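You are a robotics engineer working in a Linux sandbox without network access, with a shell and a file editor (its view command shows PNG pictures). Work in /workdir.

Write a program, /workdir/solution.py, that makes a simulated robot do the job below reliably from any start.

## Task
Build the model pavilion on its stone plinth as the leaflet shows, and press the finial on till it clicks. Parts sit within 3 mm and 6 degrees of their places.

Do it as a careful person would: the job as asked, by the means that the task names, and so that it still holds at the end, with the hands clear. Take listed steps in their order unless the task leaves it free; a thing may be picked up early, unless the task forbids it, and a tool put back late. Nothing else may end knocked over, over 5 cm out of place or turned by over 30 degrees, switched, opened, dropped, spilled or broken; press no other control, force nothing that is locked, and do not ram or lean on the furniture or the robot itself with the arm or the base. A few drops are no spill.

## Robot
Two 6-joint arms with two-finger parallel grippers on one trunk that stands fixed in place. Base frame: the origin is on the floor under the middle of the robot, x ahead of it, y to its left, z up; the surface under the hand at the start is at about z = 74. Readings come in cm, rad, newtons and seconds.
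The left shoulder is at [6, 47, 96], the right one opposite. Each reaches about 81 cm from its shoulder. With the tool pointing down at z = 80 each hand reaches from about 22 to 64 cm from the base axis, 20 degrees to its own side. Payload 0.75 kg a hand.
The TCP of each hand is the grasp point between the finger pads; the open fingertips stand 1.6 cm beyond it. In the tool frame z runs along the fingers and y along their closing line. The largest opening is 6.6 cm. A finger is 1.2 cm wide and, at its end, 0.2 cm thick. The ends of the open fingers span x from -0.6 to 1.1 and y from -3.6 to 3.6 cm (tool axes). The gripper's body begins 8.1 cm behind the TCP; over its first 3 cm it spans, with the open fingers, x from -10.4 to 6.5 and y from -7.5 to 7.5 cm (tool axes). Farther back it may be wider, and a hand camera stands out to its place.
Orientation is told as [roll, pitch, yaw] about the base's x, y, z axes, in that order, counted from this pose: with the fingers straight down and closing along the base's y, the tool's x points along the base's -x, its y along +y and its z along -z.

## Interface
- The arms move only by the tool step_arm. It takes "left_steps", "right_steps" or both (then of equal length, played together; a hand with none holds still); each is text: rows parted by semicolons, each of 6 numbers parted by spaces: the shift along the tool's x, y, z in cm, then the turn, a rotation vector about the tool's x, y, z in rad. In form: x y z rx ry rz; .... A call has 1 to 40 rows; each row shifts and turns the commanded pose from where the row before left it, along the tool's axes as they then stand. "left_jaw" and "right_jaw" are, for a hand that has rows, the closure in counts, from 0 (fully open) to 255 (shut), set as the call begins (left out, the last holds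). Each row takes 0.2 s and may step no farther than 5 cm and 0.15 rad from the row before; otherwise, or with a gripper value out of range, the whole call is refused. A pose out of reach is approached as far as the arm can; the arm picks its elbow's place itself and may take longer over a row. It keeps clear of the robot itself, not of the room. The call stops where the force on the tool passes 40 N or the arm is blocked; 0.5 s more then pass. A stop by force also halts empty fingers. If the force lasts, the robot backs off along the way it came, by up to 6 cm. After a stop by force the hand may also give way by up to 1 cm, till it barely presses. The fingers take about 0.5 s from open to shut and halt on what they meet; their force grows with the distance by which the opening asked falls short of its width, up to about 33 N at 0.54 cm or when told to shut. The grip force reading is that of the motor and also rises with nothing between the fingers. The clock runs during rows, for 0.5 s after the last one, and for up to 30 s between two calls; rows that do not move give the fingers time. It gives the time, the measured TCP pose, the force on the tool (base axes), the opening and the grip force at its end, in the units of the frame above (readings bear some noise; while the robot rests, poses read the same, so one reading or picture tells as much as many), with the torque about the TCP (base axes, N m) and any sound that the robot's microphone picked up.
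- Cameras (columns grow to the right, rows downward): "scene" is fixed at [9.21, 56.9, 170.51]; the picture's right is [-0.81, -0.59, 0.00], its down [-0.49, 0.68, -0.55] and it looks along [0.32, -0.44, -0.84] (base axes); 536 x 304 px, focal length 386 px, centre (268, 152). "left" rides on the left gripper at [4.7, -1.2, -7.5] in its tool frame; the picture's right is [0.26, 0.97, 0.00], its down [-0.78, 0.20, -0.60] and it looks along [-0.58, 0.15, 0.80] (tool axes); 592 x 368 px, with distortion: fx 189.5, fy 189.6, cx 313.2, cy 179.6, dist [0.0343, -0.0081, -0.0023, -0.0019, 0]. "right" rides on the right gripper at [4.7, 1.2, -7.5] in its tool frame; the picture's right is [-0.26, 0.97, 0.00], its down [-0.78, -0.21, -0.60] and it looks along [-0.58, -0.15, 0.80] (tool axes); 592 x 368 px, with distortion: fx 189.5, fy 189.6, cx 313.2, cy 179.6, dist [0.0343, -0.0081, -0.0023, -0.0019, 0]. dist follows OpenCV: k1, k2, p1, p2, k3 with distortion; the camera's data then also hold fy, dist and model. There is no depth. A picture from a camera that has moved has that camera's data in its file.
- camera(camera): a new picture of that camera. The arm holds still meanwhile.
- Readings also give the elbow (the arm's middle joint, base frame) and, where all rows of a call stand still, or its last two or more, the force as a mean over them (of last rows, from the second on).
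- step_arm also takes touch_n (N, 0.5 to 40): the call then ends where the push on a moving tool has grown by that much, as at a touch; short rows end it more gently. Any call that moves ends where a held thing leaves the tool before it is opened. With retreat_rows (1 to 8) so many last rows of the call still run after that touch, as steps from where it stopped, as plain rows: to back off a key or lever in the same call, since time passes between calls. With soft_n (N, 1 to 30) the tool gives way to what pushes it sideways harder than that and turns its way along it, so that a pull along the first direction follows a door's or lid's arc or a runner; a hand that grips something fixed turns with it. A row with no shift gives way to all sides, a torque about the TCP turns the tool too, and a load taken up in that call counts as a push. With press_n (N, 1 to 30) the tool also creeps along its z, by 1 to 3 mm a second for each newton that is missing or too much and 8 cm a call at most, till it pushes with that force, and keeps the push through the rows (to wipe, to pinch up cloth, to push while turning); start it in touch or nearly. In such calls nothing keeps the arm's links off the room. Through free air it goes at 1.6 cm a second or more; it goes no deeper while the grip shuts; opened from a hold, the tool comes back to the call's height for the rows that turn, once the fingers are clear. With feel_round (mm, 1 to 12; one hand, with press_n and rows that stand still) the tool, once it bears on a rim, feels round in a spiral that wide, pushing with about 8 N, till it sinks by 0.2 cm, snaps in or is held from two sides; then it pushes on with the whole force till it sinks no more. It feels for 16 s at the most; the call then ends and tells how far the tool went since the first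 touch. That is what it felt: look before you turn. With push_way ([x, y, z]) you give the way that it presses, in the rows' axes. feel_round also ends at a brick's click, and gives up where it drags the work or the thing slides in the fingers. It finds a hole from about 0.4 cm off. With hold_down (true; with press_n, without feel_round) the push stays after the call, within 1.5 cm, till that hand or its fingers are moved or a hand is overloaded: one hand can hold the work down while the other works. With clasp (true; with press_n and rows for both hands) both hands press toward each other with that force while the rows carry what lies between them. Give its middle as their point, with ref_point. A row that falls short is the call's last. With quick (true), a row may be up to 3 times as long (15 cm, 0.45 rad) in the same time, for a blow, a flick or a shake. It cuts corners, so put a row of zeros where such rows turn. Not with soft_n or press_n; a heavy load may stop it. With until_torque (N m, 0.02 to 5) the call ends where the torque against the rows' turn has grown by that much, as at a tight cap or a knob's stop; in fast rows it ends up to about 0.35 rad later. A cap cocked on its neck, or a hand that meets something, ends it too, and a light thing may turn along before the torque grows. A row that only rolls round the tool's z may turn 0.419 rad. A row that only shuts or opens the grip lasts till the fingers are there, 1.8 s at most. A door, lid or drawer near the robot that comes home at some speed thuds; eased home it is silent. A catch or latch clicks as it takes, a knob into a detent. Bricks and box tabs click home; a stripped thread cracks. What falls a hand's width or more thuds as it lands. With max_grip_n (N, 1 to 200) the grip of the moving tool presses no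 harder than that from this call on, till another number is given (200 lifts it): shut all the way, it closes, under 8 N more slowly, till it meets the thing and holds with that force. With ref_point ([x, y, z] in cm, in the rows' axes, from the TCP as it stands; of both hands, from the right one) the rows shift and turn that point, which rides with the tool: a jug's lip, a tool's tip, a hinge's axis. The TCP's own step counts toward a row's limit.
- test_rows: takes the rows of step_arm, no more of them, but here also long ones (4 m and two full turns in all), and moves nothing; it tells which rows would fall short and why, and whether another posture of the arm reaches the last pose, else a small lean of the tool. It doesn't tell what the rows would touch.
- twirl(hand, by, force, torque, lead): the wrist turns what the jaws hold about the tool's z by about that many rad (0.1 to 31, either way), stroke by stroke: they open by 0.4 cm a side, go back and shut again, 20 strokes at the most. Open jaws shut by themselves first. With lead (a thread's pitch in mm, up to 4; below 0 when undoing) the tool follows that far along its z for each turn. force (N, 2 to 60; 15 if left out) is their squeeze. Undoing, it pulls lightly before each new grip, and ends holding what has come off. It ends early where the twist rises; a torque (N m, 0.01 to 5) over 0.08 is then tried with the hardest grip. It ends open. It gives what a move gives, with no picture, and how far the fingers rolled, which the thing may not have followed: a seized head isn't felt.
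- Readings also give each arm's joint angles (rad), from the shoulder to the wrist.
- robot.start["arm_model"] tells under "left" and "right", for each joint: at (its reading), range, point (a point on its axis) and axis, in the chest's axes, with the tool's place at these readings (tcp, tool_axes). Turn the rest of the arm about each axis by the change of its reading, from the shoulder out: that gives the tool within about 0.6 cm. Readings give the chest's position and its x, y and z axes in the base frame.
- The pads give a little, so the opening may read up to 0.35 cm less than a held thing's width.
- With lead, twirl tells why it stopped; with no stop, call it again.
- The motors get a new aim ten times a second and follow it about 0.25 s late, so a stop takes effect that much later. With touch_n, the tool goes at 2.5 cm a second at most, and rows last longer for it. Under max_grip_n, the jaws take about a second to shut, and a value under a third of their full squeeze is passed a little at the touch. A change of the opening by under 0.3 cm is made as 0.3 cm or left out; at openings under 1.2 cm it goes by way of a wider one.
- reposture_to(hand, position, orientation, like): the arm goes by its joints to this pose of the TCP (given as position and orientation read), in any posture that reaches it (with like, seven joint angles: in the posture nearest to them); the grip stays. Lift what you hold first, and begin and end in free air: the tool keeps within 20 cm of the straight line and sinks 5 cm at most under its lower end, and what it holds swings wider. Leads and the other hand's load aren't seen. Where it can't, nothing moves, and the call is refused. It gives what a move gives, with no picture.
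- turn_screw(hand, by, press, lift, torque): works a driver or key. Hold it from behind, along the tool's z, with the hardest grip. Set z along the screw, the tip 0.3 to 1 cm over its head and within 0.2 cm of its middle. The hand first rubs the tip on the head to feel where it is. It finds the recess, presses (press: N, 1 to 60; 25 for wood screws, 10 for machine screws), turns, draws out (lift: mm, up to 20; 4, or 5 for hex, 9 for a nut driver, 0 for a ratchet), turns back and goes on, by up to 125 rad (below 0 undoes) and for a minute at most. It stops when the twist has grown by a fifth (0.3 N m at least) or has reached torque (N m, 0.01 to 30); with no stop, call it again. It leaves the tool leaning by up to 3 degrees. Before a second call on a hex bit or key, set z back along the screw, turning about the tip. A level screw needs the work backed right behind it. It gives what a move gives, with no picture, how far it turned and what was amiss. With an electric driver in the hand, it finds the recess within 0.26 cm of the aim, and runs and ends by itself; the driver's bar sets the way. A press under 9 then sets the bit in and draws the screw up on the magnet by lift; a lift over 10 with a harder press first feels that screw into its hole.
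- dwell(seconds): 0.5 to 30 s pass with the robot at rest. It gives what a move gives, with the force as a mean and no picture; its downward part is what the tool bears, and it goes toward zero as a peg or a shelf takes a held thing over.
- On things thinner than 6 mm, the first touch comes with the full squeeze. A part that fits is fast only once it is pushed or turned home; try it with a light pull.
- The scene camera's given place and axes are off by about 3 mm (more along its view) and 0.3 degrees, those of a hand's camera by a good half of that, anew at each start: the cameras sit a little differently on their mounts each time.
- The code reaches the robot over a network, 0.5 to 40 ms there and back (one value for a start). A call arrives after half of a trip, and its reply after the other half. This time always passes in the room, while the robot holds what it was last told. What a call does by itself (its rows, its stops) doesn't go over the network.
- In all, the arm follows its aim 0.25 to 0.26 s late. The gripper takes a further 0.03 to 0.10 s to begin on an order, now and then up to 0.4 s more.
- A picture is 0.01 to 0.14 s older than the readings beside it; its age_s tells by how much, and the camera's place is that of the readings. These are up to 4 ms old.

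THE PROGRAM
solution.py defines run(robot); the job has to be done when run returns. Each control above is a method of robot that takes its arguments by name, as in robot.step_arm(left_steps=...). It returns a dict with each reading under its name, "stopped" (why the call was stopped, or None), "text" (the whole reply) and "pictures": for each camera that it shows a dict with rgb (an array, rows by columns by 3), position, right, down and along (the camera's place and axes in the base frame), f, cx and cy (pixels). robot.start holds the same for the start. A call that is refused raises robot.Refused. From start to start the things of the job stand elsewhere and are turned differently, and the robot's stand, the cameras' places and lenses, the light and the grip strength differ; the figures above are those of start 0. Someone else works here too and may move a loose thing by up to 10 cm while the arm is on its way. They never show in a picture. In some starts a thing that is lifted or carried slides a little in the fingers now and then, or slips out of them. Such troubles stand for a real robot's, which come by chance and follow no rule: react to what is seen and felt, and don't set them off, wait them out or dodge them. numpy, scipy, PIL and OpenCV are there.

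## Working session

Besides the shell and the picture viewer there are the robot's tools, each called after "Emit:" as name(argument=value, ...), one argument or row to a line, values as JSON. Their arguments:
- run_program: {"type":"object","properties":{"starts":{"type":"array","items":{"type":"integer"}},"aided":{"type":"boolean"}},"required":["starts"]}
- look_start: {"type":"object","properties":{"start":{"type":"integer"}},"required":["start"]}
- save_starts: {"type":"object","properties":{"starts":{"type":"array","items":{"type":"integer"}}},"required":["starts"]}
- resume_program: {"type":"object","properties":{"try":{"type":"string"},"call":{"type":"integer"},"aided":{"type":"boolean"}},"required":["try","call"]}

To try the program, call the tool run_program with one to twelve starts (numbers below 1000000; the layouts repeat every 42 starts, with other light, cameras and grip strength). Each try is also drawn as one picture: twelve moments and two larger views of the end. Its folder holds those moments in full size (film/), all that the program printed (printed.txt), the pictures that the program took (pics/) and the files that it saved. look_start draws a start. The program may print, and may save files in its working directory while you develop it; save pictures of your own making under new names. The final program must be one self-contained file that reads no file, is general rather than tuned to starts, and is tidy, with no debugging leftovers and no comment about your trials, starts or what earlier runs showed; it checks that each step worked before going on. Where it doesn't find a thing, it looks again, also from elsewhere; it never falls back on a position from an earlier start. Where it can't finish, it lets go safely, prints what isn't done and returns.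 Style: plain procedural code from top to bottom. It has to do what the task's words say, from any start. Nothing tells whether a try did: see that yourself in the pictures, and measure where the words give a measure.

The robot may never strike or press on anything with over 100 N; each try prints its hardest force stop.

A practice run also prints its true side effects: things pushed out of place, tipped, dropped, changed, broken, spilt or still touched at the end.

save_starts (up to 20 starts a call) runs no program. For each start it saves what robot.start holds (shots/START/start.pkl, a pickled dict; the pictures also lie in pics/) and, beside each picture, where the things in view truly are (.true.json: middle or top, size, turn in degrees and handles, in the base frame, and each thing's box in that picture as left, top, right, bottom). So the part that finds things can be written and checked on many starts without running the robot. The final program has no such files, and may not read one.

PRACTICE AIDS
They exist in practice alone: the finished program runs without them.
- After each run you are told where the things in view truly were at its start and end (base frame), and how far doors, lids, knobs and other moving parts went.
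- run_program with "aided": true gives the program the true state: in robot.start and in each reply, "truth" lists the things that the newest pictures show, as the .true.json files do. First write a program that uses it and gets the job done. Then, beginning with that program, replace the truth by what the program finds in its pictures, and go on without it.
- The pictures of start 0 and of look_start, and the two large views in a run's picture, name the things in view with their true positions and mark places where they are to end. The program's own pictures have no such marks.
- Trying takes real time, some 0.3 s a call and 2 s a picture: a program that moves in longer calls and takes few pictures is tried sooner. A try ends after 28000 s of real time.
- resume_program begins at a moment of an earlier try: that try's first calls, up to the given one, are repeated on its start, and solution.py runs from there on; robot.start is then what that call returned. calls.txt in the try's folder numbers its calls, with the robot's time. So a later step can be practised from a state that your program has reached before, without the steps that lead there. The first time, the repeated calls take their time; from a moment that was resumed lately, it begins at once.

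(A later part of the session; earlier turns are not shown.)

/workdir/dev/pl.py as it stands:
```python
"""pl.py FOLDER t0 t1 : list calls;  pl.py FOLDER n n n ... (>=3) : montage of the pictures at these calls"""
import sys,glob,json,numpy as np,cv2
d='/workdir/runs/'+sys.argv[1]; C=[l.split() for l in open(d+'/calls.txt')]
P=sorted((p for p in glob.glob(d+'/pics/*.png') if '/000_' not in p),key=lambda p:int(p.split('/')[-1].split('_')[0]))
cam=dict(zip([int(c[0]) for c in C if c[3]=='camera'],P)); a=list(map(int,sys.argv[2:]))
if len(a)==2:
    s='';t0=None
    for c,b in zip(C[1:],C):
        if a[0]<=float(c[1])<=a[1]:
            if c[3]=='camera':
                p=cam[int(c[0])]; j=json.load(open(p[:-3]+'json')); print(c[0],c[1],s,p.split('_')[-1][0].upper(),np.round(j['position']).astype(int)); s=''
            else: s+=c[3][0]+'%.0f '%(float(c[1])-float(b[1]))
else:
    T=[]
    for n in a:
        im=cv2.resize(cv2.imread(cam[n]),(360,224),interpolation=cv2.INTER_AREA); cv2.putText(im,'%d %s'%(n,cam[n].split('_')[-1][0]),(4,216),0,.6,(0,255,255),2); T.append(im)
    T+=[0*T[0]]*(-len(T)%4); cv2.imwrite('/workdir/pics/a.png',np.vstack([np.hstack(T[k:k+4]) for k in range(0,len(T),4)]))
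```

View /workdir/runs/055_start20010/film.png

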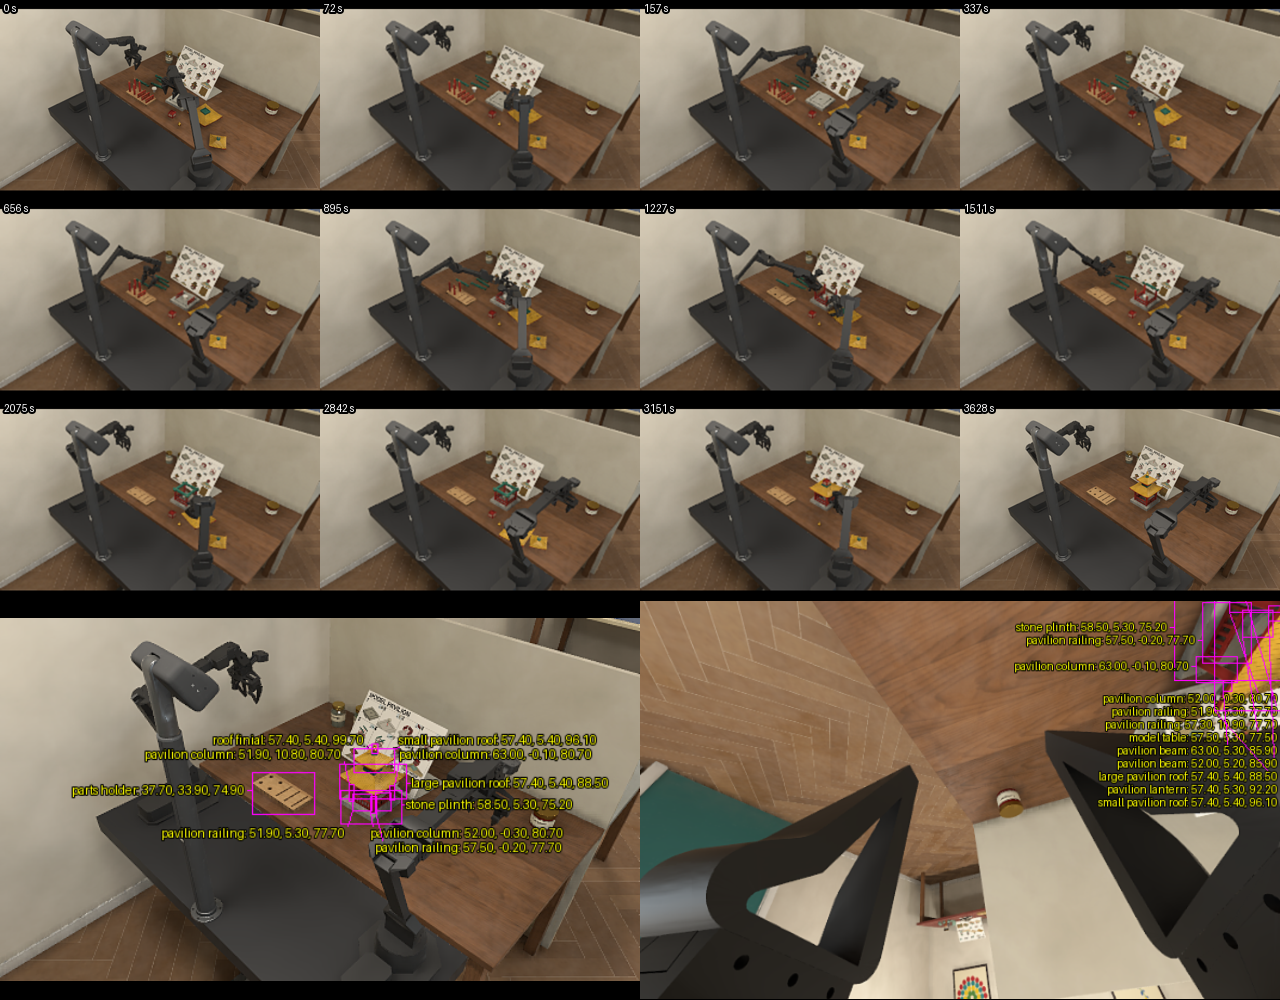

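```bash
cd /workdir; cat > /tmp/end55.py <<'E'
import cv2,glob,numpy as np
T=[]
for st in (570,20001,20010,20019,20028,20037,20046,20055,20064,20073,20082,20091):
    P=sorted(glob.glob('runs/055_start%d/pics/*.png'%st),key=lambda p:int(p.split('/')[-1].split('_')[0]))
    for p in (P[-5],P[-2]):
        im=cv2.imread(p)[0:230,170:450]; im=cv2.resize(im,(250,205),interpolation=cv2.INTER_AREA)
        cv2.putText(im,str(st),(4,198),0,.55,(0,255,255),2); T.append(im)
cv2.imwrite('pics/end55.png',np.vstack([np.hstack(T[k:k+6]) for k in range(0,24,6)]))
E
python3 /tmp/end55.py; head -3 runs/055_start20010/calls.txt; cd dev; python3 pl.py 055_start20010 1950 3200 | awk 'NR%4==0' | cut -c1-60 | paste - - | column -t -s$'\t' | head -50
```

```text
1 0.8 s reposture_to
2 5.3 s step_arm
3 6.0 s reposture_tobash: column: command not found
```

View /workdir/pics/end55.png

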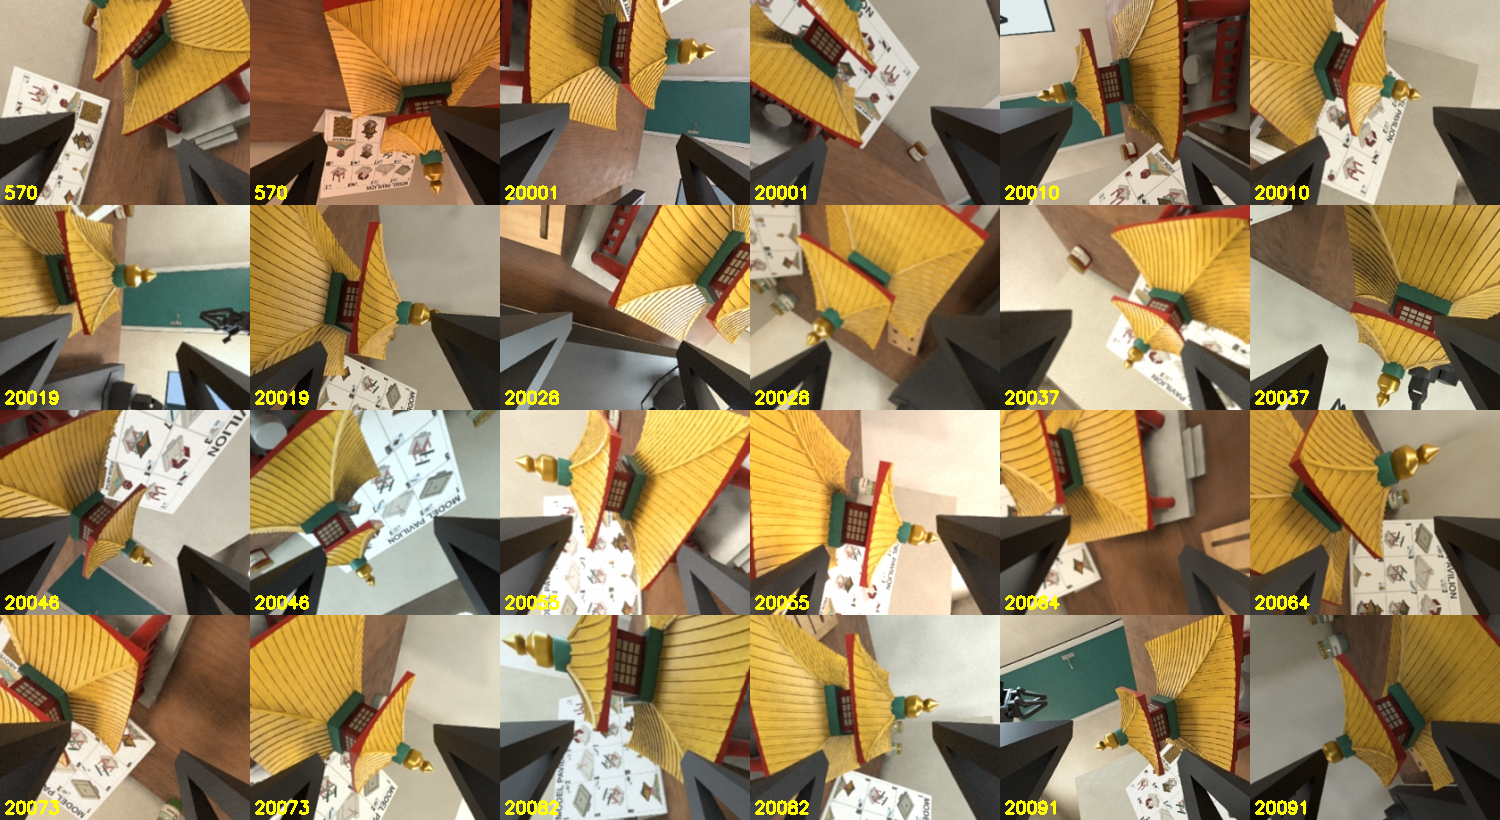

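```bash
cd /workdir; cat src/85_job.py
```

```text
# ---------------------------------------------------------------- the job

ROUNDS = 9


def move_on(world, arm, slot, plan):
    """Takes a held part one stage nearer its slot: into it, to the other hand, or to a stop on the table.

    Each of these costs the more the more often it has been tried with this grip.
    """
    part, grasp = arm['held'], inverse(arm['grip'])
    kind, things = part['kind'], [ROOM] + without(world['things'], part)
    stops = (plan['stops'][:, None] @ symmetries(kind)).reshape(-1, 4, 4)
    options = (place_costs(arm, kind, goal_of(world, slot), grasp[None], things, GRACE)[:, 0],
               meeting_costs(kind, grasp) + plan['onward'][OTHER[arm['hand']]],
               hold_costs(arm, kind, stops, grasp, things, GRACE) + np.repeat(plan['stop costs'], PINCHES[kind][1]))
    placing, passing, stopping = (costs + tried * world['random'].uniform(0.5, 0.9, costs.shape)
                                  for costs, tried in zip(options, arm['tried']))
    least = [costs.min(initial=np.inf) for costs in (placing, passing, stopping)]
    choice = np.argmin(least)
    arm['tried'][choice] += 1
    note('  move_on', np.array(least))
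    if np.isinf(least[choice]) or arm['tried'].sum() > 5 or without(in_the_way(world, slot), part):
        set_aside(world, arm)
    elif choice == 0:
        seat(world, arm, dict(slot, place=slot['place'] @ symmetries(kind)[placing.argmin()]))
    elif choice == 1:
        hand_over(world, arm, passing)
    else:
        put_down(world, arm, stops[stopping.argmin()])


def loose_parts(world, kind):
    """The parts of a kind that are still to be placed; any that lie on the pavilion have to go first."""
    parts = [thing for thing in world['things'] if thing['kind'] == kind and thing.get('site') != 'plinth']
    to_plinth = inverse(world['plinth']['pose'])
    return [part for part in parts if np.abs((to_plinth @ part['pose'])[:2, 3]).max() < 8.2] or parts


def in_the_way(world, slot):
    """The loose parts of its kind that lie in or across a slot, the topmost first."""
    probes = carry(goal_of(world, slot), SHAPES[slot['kind']]['probes'])
    return sorted((part for part in loose_parts(world, slot['kind']) if gaps(probes, [part]).min() < 0.6),
                  key=lambda part: -part['pose'][2, 3])


def fill(world, slot, attempt):
    """Gets a part into a slot, going on from whatever has become of it; tells whether one sits there.

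    It leaves off where the pavilion has twice running not been seen to stand as it should.
    """
    kind, place, plan = slot['kind'], slot['place'], None
    for count in range(2 * ROUNDS):
        with contextlib.suppress(Slipped):
            for thing in world['lost']:
                if thing['kind'] in (kind, 'plinth') and not (seek(world, thing) or seek(world, thing)):
                    return False
            holders, parts = [arm for arm in world['arms'].values() if arm['held']], loose_parts(world, kind)
            for part in parts:
                if not holders and is_home(world, slot, part):
                    part.update(site='plinth', place=place, seen=place, pose=world['plinth']['pose'] @ place)
                    return True
            if holders and plan and world['doubts'] < 2:
                move_on(world, holders[0], slot, plan)
            elif holders:
                set_aside(world, holders[0])
            elif count >= ROUNDS or world['doubts'] >= 2:
                break
            elif not any(nudge(world, part, slot) for part in parts):
                choice = in_the_way(world, slot)[:1] or parts
                plan = plan_for(world, choice, goal_of(world, slot), 0.2 * count + attempt)
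                part, hopeless = plan['part'], np.isinf(plan['cost'])
                if (hopeless or part.get('overreached', 0) >= 2) and rake(world, part):
                    part['overreached'] = 0
                elif hopeless:
                    lose(world, part)
                    break
                else:
                    pick_up(world, plan)
    return False
```

```bash
cd /workdir/dev; python3 pl.py 055_start20010 1900 3200 | awk '{print $1,int($2),$(NF-3),$(NF-2),$(NF-1),$NF}' | awk 'NR%3==0' | paste -d'|' - - - - ; python3 - <<'E'
import cv2,numpy as np,glob
P=sorted(glob.glob('/workdir/runs/055_start20010/film/*.png'))[6:]
T=[cv2.resize(cv2.imread(p)[100:320,290:510],(440,440),interpolation=cv2.INTER_CUBIC) for p in P]
for t,p in zip(T,P): cv2.putText(t,p.split('_')[-1][:-4],(4,430),0,.7,(0,255,255),2)
cv2.imwrite('/workdir/pics/b.png',np.vstack([np.hstack(T[:3]),np.hstack(T[3:])]))
E
```

```text
1392 1920 [ 58 -14 91]|1411 1969 L [39 5 94]|1425 2010 [ 33 -25 85]|1436 2042 L [43 -1 87]
1449 2076 [ 35 -14 89]|1468 2120 L [24 -4 88]|1480 2147 R [32 7 90]|1492 2179 [ 36 -15 90]
1503 2206 R [41 -3 90]|1512 2236 [ 52 -31 84]|1531 2279 L [30 -5 89]|1544 2316 [ 53 -10 97]
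1555 2345 L [33 -8 89]|1569 2394 R [31 -5 86]|1587 2434 L [29 -2 87]|1600 2467 [ 29 -24 96]
1612 2497 L [36 -6 83]|1624 2531 [ 34 -26 89]|1648 2581 L [28 -8 85]|1661 2621 R [35 -2 90]
1672 2653 [ 35 -12 92]|1683 2685 [ 42 -17 93]|1694 2723 [ 49 -28 85]|1715 2770 [ 19 -12 95]
1727 2803 [ 14 -21 90]|1739 2835 [ 32 -10 85]|1751 2870 [ 25 -23 85]|1770 2911 L [48 4 92]
1789 2926 [ 58 -16 98]|1799 2956 L [62 28 92]|1811 2986 R [33 8 90]|1823 3019 L [35 16 80]
1839 3049 [ 57 -13 104]|1853 3064 L [48 5 94]|1857 3068 [ 57 -13 104]|1873 3088 L [43 4 97]
1883 3117 L [36 10 95]|1895 3151 R [43 -9 91]|1910 3185 [ 52 -2 103]|
```

View /workdir/pics/b.png

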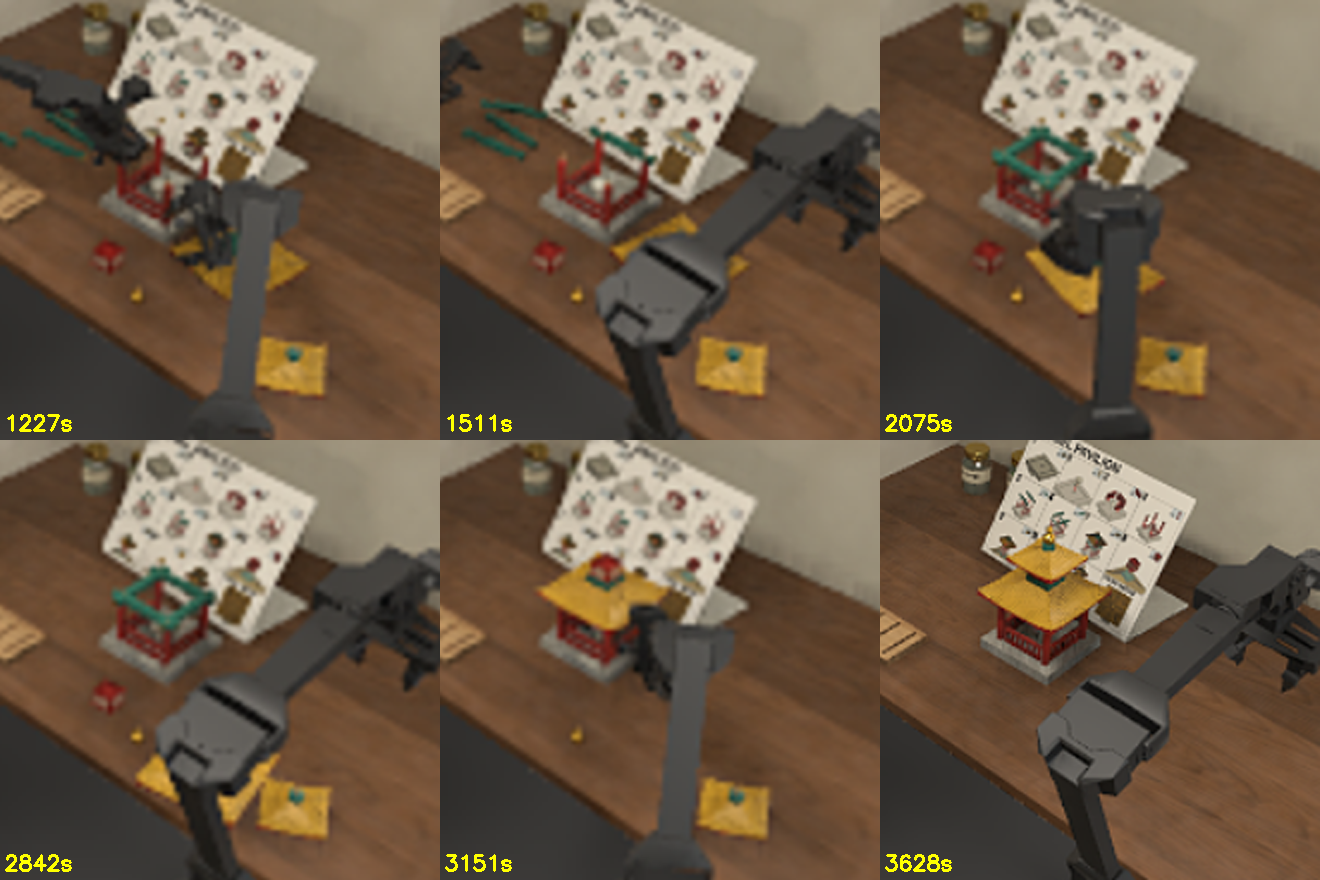

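```bash
cd /workdir/dev; python3 pl.py 055_start20010 1870 2130; python3 pl.py 055_start20010 $(awk '$4=="camera" && $2>1905 && $2<2125{print $1}' ../runs/055_start20010/calls.txt | head -20)
```

```text
1376 1874.7 s8  L [41 -4 89]
1380 1885.8 r1 s9 s2  L [39 13 97]
1385 1901.6 r1 s8 r1 s6  R [ 61 -14  91]
1388 1910.2 r1 s8  R [32  3 90]
1392 1920.2 r1 s8 s1  R [ 58 -14  91]
1396 1938.0 r8 s8 s2  R [ 58 -27  83]
1408 1961.4 s1 s2 s2 s1 s3 s2 s2 r1 s4 r1 s6  L [ 36 -12  90]
1411 1969.3 r1 s7  L [39  5 94]
1415 1981.0 r1 s9 s2  L [ 35 -12  87]
1422 2001.5 r1 s8 s1 s2 r1 s8  R [48 -1 91]
1425 2010.9 r1 s8  R [ 33 -25  85]
1428 2020.2 r1 s8  R [ 26 -11  86]
1433 2034.1 r2 s5 r1 s5  L [41 -8 91]
1436 2042.1 r1 s7  L [43 -1 87]
1439 2049.2 r1 s6  L [ 34 -11  87]
1445 2065.4 r1 s8 s1 r1 s5  R [ 38 -17  86]
1449 2076.2 r1 s8 s2  R [ 35 -14  89]
1453 2086.7 r1 s8 s1  R [36 -1 84]
1456 2097.7 r6 s5  R [ 45 -12  85]
1468 2120.5 s1 s2 s2 s1 s3 s2 s2 r1 s4 r1 s5  L [24 -4 88]
1471 2125.4 r1 s4  L [43  4 99]
```

View /workdir/pics/a.png

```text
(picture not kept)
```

```bash
cd /workdir; cat src/70_grasps.py
```

```text
# ---------------------------------------------------------------- choosing grasps

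PAD = np.array([0.33, 0, 0.9])
PAD_GIVE = 0.09
FINGERTIP = shift([0.36, 0, 1.6])
BACKED_OFF = shift(-6 * Z)
PINCHES = {  # the width between the fingers, how many turns about z leave the part as it was, and where to pinch
    'table': (3.8, 24, shift([3.45 * Z])),
    'railing': (0.6, 2, np.r_[shift([[x, 0, 3.6] for x in (-3.3, 0, 3.3)]),
                              [shift([x, -0.55 * side, 2.1]) @ spin(X, side * QUARTER)
                               for x in (-2.5, 2.5) for side in (1, -1)]]),
    'column': (1.6, 24, shift(np.outer([2, 5.5, 7.5, 9.3], Z))),
    'beam': (1.6, 2, np.array([roll @ shift([x, 0, 1]) for roll in LOOK_ALIKES['beam']
                               for x in (-7, -3.7, 0, 3.7, 7)])),
    'large roof': (5.1, 4, shift([4.95 * Z])),
    'lantern': (4.2, 4, shift([3 * Z])),
    'small roof': (2.35, 4, spin(Z, np.radians(np.arange(0, 90, 15))) @ shift(4.15 * Z)),
    'finial': (1.33, 24, shift([2.55 * Z, 0.85 * Z])),
}
HANDOVER_COST, STOP_COST, GRACE_COST = 1.5, 2.0, 8.0
GRACE = 0.1


def symmetries(kind):
    count = PINCHES[kind][1]
    return spin(Z, np.arange(count) * 2 * np.pi / count)


def width_in(kind, grasps):
    """How wide a part is between the fingers in these grasps."""
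    if kind == 'finial':
        return np.where(carry(grasps, PAD[None])[..., 0, 2] < 1.7, 2.29, PINCHES[kind][0])
    return np.where(np.abs(grasps[..., 2, 1]) > 0.7, SHAPES[kind]['points'][:, 2].max(), PINCHES[kind][0])


def opening_for(kind, grasps):
    return np.minimum(width_in(kind, grasps) + 1.6, WIDE_OPEN)


@functools.cache
def grasps_of(kind):
    """Tool poses, in a part's frame, in which only the finger pads meet the part."""
    most = 150 if kind in ('table', 'lantern', 'finial') else 105
    tilts = spin(Y, np.pi - np.radians(np.arange(-most, most + 1, 15 if kind in ('beam', 'column') else 7.5)))
    grasps = (PINCHES[kind][2][:, None] @ tilts @ shift(-PAD)).reshape(-1, 4, 4)
    return grasps[hand_room(grasps, width_in(kind, grasps) + 0.3, [make_thing(kind, UPRIGHT)]) > 0.1]


@functools.cache
def pokes():
    """Tool poses in which the shut fingertips, coming along x, are the first to touch a face at the origin."""
    turns = random_turns(8000, np.random.default_rng(0))
    turns = turns[turns[:, 0, 2] > 0.45]
    return turns @ shift(-np.clip(turns[:, 0, :3] / 0.3, -1, 1) * [0.5, 0.2, 0]) @ inverse(FINGERTIP)


def tool_costs(arm, tools, openings, things, grace=0.0):
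    """How awkward it is to bring a tool to these poses and back; infinite where an arm cannot.

    With grace, the margins that are kept in planning may be used up.
    """
    costs = strain(joints_for(arm, tools), grace)
    room = np.where(np.isfinite(costs), 1.0, -1.0)
    openings = np.broadcast_to(openings, room.shape)
    for stage in tools, tools @ BACKED_OFF, tools @ shift(-3 * Z), shift(3 * Z) @ tools:
        able = room > -3 * grace
        joints, empty = joints_for(arm, stage[able]), dict(arm, width=openings[able], held=None)
        reached = strain(joints, grace) < np.inf
        room[able] = np.minimum(room[able], np.where(reached, arm_room(empty, joints, things, 1), -1))
    costs = costs + 0.4 * (1 - room) + 2 * np.maximum(-room, 0) + 0.3 * np.maximum(tools[..., 2, 0], 0)
    return np.where(room > -3 * grace, costs, np.inf)


def hold_costs(arm, kind, poses, grasps, things, grace=0.0):
    """How awkward it is to take or leave a part in these poses with these grasps."""
    return tool_costs(arm, poses @ grasps, opening_for(kind, grasps), things, grace)


def pick_costs(world, arm, part, grasps):
    """The cost of taking a part from where it lies with each of these grasps; it is high where only grace allows it."""
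    things = [ROOM] + without(world['things'], part)
    strict, lenient = (hold_costs(arm, part['kind'], part['pose'], grasps, things, grace) for grace in (0, GRACE))
    return np.minimum(strict, lenient + GRACE_COST)


def wobble(grasps):
    """How readily a part turns in these grasps when it is pushed from below."""
    pads = carry(grasps, PAD[None])[..., 0, :]
    return (length(pads[..., :2]) / 3.2) ** 2 + 0.05 * pads[..., 2]


def place_costs(arm, kind, goal, grasps, things, grace=0.0):
    """The cost of putting a part at its goal, for each of its symmetries and each grasp.

    It is less where the part stays clear of the hand's camera, and its foot within that camera's picture.
    """
    cameras = grasps @ CAMERA_MOUNT[arm['hand']]
    camera_gap = gaps(cameras[:, :3, 3], [make_thing(kind, UPRIGHT)])
    foot_row = project(dict(arm['lens'], pose=np.eye(4)), inverse(cameras)[:, :3, 3])[0][:, 1]
    return (3 * hold_costs(arm, kind, goal @ symmetries(kind)[:, None], grasps, things, grace)
            + wobble(grasps) + 0.2 * (6 - camera_gap) + 1.3 * ramp(-foot_row, -30, 60))


def meeting_costs(kind, grasp):
    """For each symmetry and grasp of a part: how near a second hand comes to the one that holds it."""
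    own, radii = hand_balls(opening_for(kind, grasp))
    theirs = carry(symmetries(kind)[:, None] @ grasps_of(kind), hand_balls(opening_for(kind, grasps_of(kind)))[0])
    room = np.array([(cdist(each.reshape(-1, 3), carry(grasp, own)) - radii).min(1) for each in theirs])
    room = (room.reshape(theirs.shape[:-1]) - radii).min(-1)
    cost = HANDOVER_COST * (1 if kind in ('railing', 'column', 'beam') else 3)
    return np.where(room > 0.6, cost + 0.5 * ramp(-room, -2.5, -0.6), np.inf)


@functools.cache
def handover_costs(kind):
    return np.array([meeting_costs(kind, grasp).min(0) for grasp in grasps_of(kind)])


def stops_for(world, kind, turns, things):
    """Poses on free parts of the table in which a part, resting in these ways, can be put down."""
    spots = np.array([[x, y, TABLE_Z + 1] for x in range(22, 62, 2) for y in range(-50, 51, 2)], float)
    stops = []
    for rest in rests(kind, turns):
        reach = length(carry(rest, SHAPES[kind]['points'])[:, :2]).max()
        room = np.minimum(gaps(spots, without(things, ROOM), 25), gaps(spots + 8 * Z, [ROOM], 25) + reach / 2) - reach
        room = np.minimum(room, spots[:, 0] - world['front'] - reach / 2 - 3)
        cramped = 100 * (room < 1) + 3 * np.maximum(5 - room, 0)
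        chosen = [spots[(length(spots[:, :2] - wish) + cramped).argmin()] for wish in ([33, 0], [46, 28], [46, -28])]
        count = PINCHES[kind][1] if abs(rest[2, 2]) > 0.9 else 1
        yaws = spin(Z, np.arange(0, 2 * np.pi / count - 0.01, np.pi / 6))
        stops += [shift(spot * [1, 1, 0]) @ yaw @ rest for spot in chosen for yaw in yaws]
    return np.array(stops)


def plan_for(world, parts, goal, whim):
    """The cheapest way to get one of these parts to its goal; whim is a random cost that varies the choice.

    'onward' tells for each hand and grasp what the rest of the way costs, and 'stops' with 'stop costs'
    the same for poses on the table. Handovers and stops are only weighed where they may pay.
    """
    parts = [part for part in parts if part['kind'] == 'beam' and part['pose'][2, 2] * goal[2, 2] > 0.5] or parts
    kind, arms = parts[0]['kind'], world['arms']
    grasps = grasps_of(kind)
    variants = symmetries(kind)[:, None] @ grasps
    things = [ROOM] + without(world['things'], *parts[:len(parts) == 1])
    onward = {hand: place_costs(arms[hand], kind, goal, grasps, things).min(0) for hand in HANDS}
    picks = [(part, hand, pick_costs(world, arms[hand], part, variants)
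              + world['random'].uniform(0, whim, variants.shape[:2]))
             for part in parts for hand in HANDS]
    plan = {'onward': onward, 'stops': np.zeros((0, 4, 4)), 'stop costs': np.zeros(0)}
    for bound in HANDOVER_COST + min(costs.min() for costs in onward.values()) + 0.3, 2 * STOP_COST, GRACE_COST:
        part, hand, costs = min(((part, hand, costs + onward[hand]) for part, hand, costs in picks),
                                key=lambda pick: pick[2].min())
        plan.update(part=part, arm=arms[hand], grasp=variants.reshape(-1, 4, 4)[costs.argmin()], cost=costs.min())
        if plan['cost'] < bound:
            return plan
        if bound == 2 * STOP_COST:
            turns = [shift(-goal[:3, 3]) @ goal]
            turns += [turn for turn in RESTING[kind][1:] if turn[2, 2] > part['pose'][2, 2] - 0.4]
            plan['stops'] = stops_for(world, kind, turns, things)
            holds = {hand: np.array([hold_costs(arms[hand], kind, stop, variants, things).min(0)
                                     for stop in plan['stops']]) for hand in HANDS}
        for hand in HANDS * 2:
            if len(plan['stops']):
                plan['stop costs'] = (STOP_COST * (3 if kind in ('railing', 'column') else 1)
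                                      + np.min([holds[each] + onward[each] for each in HANDS], (0, 2)))
                onward[hand] = np.minimum(onward[hand], (holds[hand] + plan['stop costs'][:, None]).min(0))
            onward[hand] = np.minimum(onward[hand], (handover_costs(kind) + onward[OTHER[hand]]).min(1))
    return plan
```

```bash
cd /workdir; sed -n 1,40p src/10_head.py; cat src/75_handling.py
```

```text
"""Builds the model pavilion on its plinth with two arms and their hand cameras.

Each arm is first calibrated against the plinth. Every part is then found by its colour and shape,
measured by fitting its edges in the pictures, gripped so that its place can be reached (by way of
the other hand if need be), measured again over its place, lowered in and checked. A part that has
been moved or dropped is sought again, and each storey is looked over before the next is begun.
Lengths are in cm, angles in rad, and poses are 4 x 4 matrices in the base frame.
"""
import contextlib
import functools
import itertools
import re

import cv2
import numpy as np
from scipy.ndimage import uniform_filter
from scipy.optimize import least_squares
from scipy.spatial import ConvexHull
from scipy.spatial.distance import cdist
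from scipy.spatial.transform import Rotation

HANDS = ('left', 'right')
OTHER = {'left': 'right', 'right': 'left'}
SIDE = {'left': 1, 'right': -1}
TABLE_Z = 74.0
WIDE_OPEN = 6.6
X, Y, Z = np.eye(3)
QUARTER = np.pi / 2


# ---------------------------------------------------------------- poses

def shift(position):
    """The pose, or stack of poses, that shifts by position."""
    position = np.asarray(position, float)
    pose = np.tile(np.eye(4), position.shape[:-1] + (1, 1))
    pose[..., :3, 3] = position
    return pose


# ---------------------------------------------------------------- measuring from close by

IN_HAND = np.diag([0.4, 0.15, 0.4, 0.035, 0.1, 0.035])
BY_KNOB = np.diag([0.4, 0.15, 0.4, 0.13, 0.13, 0.13])
LYING = np.diag([0.5, 0.5, 0.04, 0.015, 0.015, 0.075])
SEATED = np.diag([0.05, 0.05, 0.02, 0.006, 0.006, 0.01])
LET_GO = np.diag([0.27, 0.27, 0.2, 0.045, 0.045, 0.06])
SWAYING = np.diag([0.15, 0.15, 0.02, 0, 0, 0.015])
NEAR_SPANS = (14, 10, 7, 4, 3, 2, 2)


def on_site(world, site):
    """The plinth or the rack, and then the parts that sit on it."""
    return sorted((thing for thing in world['things'] if thing.get('site') == site),
                  key=lambda thing: thing['place'][2, 3])


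def site_groups(world, site):
    """Takes all parts of a site to sit as they were last seen to, and tells in what groups they may be off."""
    base, *parts = on_site(world, site)
    for part in parts:
        part['pose'] = base['pose'] @ part.get('seen', part['place'])
    aloft = [part for part in parts if part['place'][2, 3] > 10]
    return [([base] + parts, 0.25 * ON_TABLE)] + [(aloft, SWAYING)] * bool(aloft) + [([part], SEATED) for part in parts]


def in_hand(arm):
    """A held part as a group: it may slide and turn between the pads."""
    tool, part = tool_pose(arm), arm['held']
    slack = np.kron(np.eye(2), tool[:3, :3]) @ (BY_KNOB if part['kind'] == 'finial' else IN_HAND)
    return [part], slack_at(slack, part['pose'][:3, 3] - carry(tool, PAD[None])[0])


def measure(world, arms, groups, view_slack):
    """Fits things to new views, and the arms' poses with them.

    The first group is sought both far from and near to where it is expected, and what still agrees badly
    from random starts. Tells how well that group agrees with all views, and the others with each view.
    """
    for arm in arms:
        arm['drift'] = np.eye(4)
        if arm['held']:
            arm['held']['pose'] = tool_pose(arm) @ arm['grip']
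    views, scene = [look(world, arm) for arm in arms], world['things']
    part, *others = members_of(groups)
    movers, sought = views + [part] + others, np.r_[0, -len(views):0]
    first = [mover['pose'] for mover in movers]
    start, trials = np.zeros((len(groups) + len(views), 6)), []
    for count in range(14):
        steps, _ = fit(views, groups, scene, NEAR_SPANS[3 * (count % 2):], view_slack, start.ravel())
        good, total = np.transpose([tally([view], others, scene) for view in views])
        shares = np.r_[agreement(views, part, scene), (good + 5) / (total + 5)]
        merit = shares.sum() - 0.08 * length(steps[sought]).sum() - 0.05 * (count > 1)
        note('   trial', count, shares, length(steps[sought]), merit) if count > 1 else 0
        trials.append((merit, shares, steps, [mover['pose'] for mover in movers]))
        _, shares, steps, poses = max(trials, key=lambda trial: trial[0])
        done = count == 13 or (count > 0 and shares.min() > 0.7 - 0.035 * count)
        for mover, pose in zip(movers, poses if done else first):
            mover['pose'] = pose
        if done:
            break
        start, doubted = steps.copy(), sought[shares < 0.65] if count else [0]
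        start[doubted] = world['random'].normal(0, 0.5 * np.sqrt(count), (len(doubted), 6))
    for arm, view, pose in zip(arms, views, first):
        arm['drift'] = view['pose'] @ inverse(pose)
        if arm['held']:
            arm['grip'] = inverse(tool_pose(arm)) @ arm['held']['pose']
    return shares


def still_there(world, arm, groups):
    """Measures the first thing of these groups; if it does not show it is lost, unless a search just confirmed it.

    More is asked of a thing that seems to have moved, and of a beam, half of which agrees when it is off along itself.
    """
    thing = members_of(groups)[0]
    expected, confirmed = thing['pose'], thing.pop('confirmed', False)
    share = measure(world, [arm], groups, 2 * VIEW_SLACK)[0]
    moved = length((thing['pose'] - expected)[:3, 3])
    if share >= (0.6 if thing['kind'] == 'beam' else 0.35) + 0.2 * ramp(moved, 0.25, 0.75):
        return True
    thing['pose'], arm['drift'] = expected, np.eye(4)
    if not confirmed:
        lose(world, thing)
    return confirmed


def grip_unchanged(world, arm):
    """Measures how a part lies in the hand; tells whether that is much as it was thought to.

    A large change is only believed where the part shows clearly.
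    """
    before = arm['grip']
    share = measure(world, [arm], [in_hand(arm)], 0 * VIEW_SLACK)[0]
    unchanged = length(difference(inverse(arm['grip']), inverse(before)) * [1, 1, 1, 4, 4, 4]) < 1
    note('  grip', difference(arm['grip'], before) * [10, 10, 10, 1000, 1000, 1000])
    if share >= (0.5 if unchanged else 0.6):
        return unchanged
    arm['grip'], arm['held']['pose'] = before, tool_pose(arm) @ before
    return True


# ---------------------------------------------------------------- handling

def come_up(world, arm, tool, opening=None):
    """Brings a tool that is backed off from a pose up to it, ever more exactly; tells whether it got there."""
    return (glide(world, arm, tool @ shift(-4 * Z), 0.6, opening) and glide(world, arm, tool @ shift(-2 * Z), 0.3)
            and glide(world, arm, tool, 0.17))


def close_on(world, arm, part, grasp):
    """Comes up to a part and grips it; backs off if the fingers are blocked or do not feel its proper width."""
    width, opening = width_in(part['kind'], grasp), opening_for(part['kind'], grasp)
    if come_up(world, arm, part['pose'] @ grasp, opening):
        play(world, arm, [], 5, 0)
        if abs(arm['width'] + PAD_GIVE - width) < (0.11 if part['kind'] == 'beam' else 0.38):
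            arm.update(held=part, grip=inverse(tool_pose(arm)) @ part['pose'], tried=np.zeros(3))
            arm['grip'][1, 3] = inverse(grasp)[1, 3]
            return True
    let_go(world, arm, opening)
    return False


def back_off(world, arm, tool):
    glide(world, arm, shift(0.2 * Z) @ tool @ shift(-2 * Z), 1)
    glide(world, arm, shift(0.3 * Z) @ tool @ BACKED_OFF, 1)


def let_go(world, arm, opening):
    """Opens the fingers this wide, or wider where there is room, and backs off."""
    opening = roomiest(world, arm, arm['joints'], np.minimum(opening + np.array([0, 0.7, 1.4]), WIDE_OPEN))
    tool, arm['held'] = tool_pose(arm), None
    play(world, arm, [], 3, opening)
    back_off(world, arm, tool)


def reach_for(world, arm, part, grasp):
    """Brings a hand near its grasp and measures the part from there; tells whether it lies much as expected."""
    expected = part['pose']
    if not travel(world, arm, joints_for(arm, expected @ grasp @ BACKED_OFF), WIDE_OPEN):
        return False
    groups = [([part], SEATED)] + site_groups(world, 'rack') if 'site' in part else [([part], LYING)]
    if not still_there(world, arm, groups):
        return False
    return length(difference(part['pose'] @ grasp, expected @ grasp) * [1, 1, 1, 8, 8, 8]) < 2


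def pick_up(world, plan):
    """Looks at a part from close by, grips it and lifts it; misses at the edge of an arm's reach are counted."""
    arm, part, grasp = plan['arm'], plan['part'], plan['grasp']
    if not reach_for(world, arm, part, grasp):
        return False
    if not close_on(world, arm, part, grasp):
        if 'site' not in part:
            lose(world, part)
            if strain(joints_for(arm, part['pose'] @ grasp)) > 1.2 and middle_of(part)[2] < TABLE_Z + 3:
                part['overreached'] = part.get('overreached', 0) + 1
        return False
    part.pop('site', None)
    tool = tool_pose(arm)
    return glide(world, arm, shift(0.6 * Z) @ tool, 1) and glide(world, arm, shift(3 * Z) @ tool, 1)


def hand_over(world, giver, costs):
    """Passes a part to the other hand in the air; costs are those of the grasps that hand may take."""
    taker, part = other_arm(world, giver), giver['held']
    kind, things = part['kind'], [ROOM] + without(world['things'], part)
    order = costs.ravel().argsort()[:12]
    grasps = (symmetries(kind)[:, None] @ grasps_of(kind)).reshape(-1, 4, 4)[order]
    places = world['random'].uniform([world['front'] + 6, -15, 86], [48, 15, 102], (8000, 3))
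    poses = shift(places) @ random_turns(len(places), world['random'])
    ease = hold_costs(giver, kind, poses, inverse(giver['grip']), things)
    ease += 0.03 * (poses[:, 2, 3] - 90) + 0.05 * np.maximum(world['front'] + 14 - poses[:, 0, 3], 0)
    poses, ease = poses[ease.argsort()[:400]], np.sort(ease)[:400]
    tools = poses[:, None] @ np.r_[[inverse(giver['grip'])], grasps]
    cramped = 1.5 * ramp(-hand_room(tools @ BACKED_OFF, WIDE_OPEN, things, 3), -3, -1)
    ease += cramped[:, 0] + ramp(-arm_room(giver, joints_for(giver, tools[:, 0]), things), -5, -2)
    totals = (ease[:, None] + cramped[:, 1:] + hold_costs(taker, kind, poses[:, None], grasps, things)
              + costs.ravel()[order])
    where, which = np.unravel_index(totals.argmin(), totals.shape)
    if np.isinf(totals.min()) or not travel(world, giver, joints_for(giver, poses[where] @ inverse(giver['grip']))):
        return False
    if not (grip_unchanged(world, giver)
            and travel(world, taker, joints_for(taker, part['pose'] @ grasps[which] @ BACKED_OFF), WIDE_OPEN)):
        return False
    if measure(world, [giver, taker], [in_hand(giver)], [0 * VIEW_SLACK, 3 * VIEW_SLACK])[0] < 0.42:
        return False
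    if not close_on(world, taker, part, grasps[which]):
        return False
    let_go(world, giver, giver['width'] + 1.7)
    return True


def put_down(world, arm, pose):
    """Sets a held part on the table."""
    part = arm['held']
    if not (travel(world, arm, joints_for(arm, shift(3 * Z) @ pose @ inverse(arm['grip'])))
            and grip_unchanged(world, arm)):
        return False
    for height in 0.7, -0.1:
        glide(world, arm, shift(height * Z) @ pose @ inverse(arm['grip']), 0.3)
    let_go(world, arm, arm['width'] + 1.7)
    part['pose'] = pose
    return True


def set_aside(world, arm):
    """Lays a held part on a free part of the table, however it can rest there, to be looked at afresh."""
    part = arm['held']
    kind, things = part['kind'], [ROOM] + without(world['things'], part)
    turns = spin(X, QUARTER * np.arange(4)) if kind == 'beam' else RESTING[kind]
    stops = (stops_for(world, kind, turns, things)[:, None] @ symmetries(kind)).reshape(-1, 4, 4)
    for rise in shift(np.outer([0, 0, 0.5, 1, 2, 3, 5, 8], Z)):
        costs = hold_costs(arm, kind, rise @ stops, inverse(arm['grip']), things, GRACE)
        costs += world['random'].uniform(0, 0.5, len(stops))
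        if np.isfinite(costs.min()) and put_down(world, arm, rise @ stops[costs.argmin()]):
            lose(world, part)
            break
```

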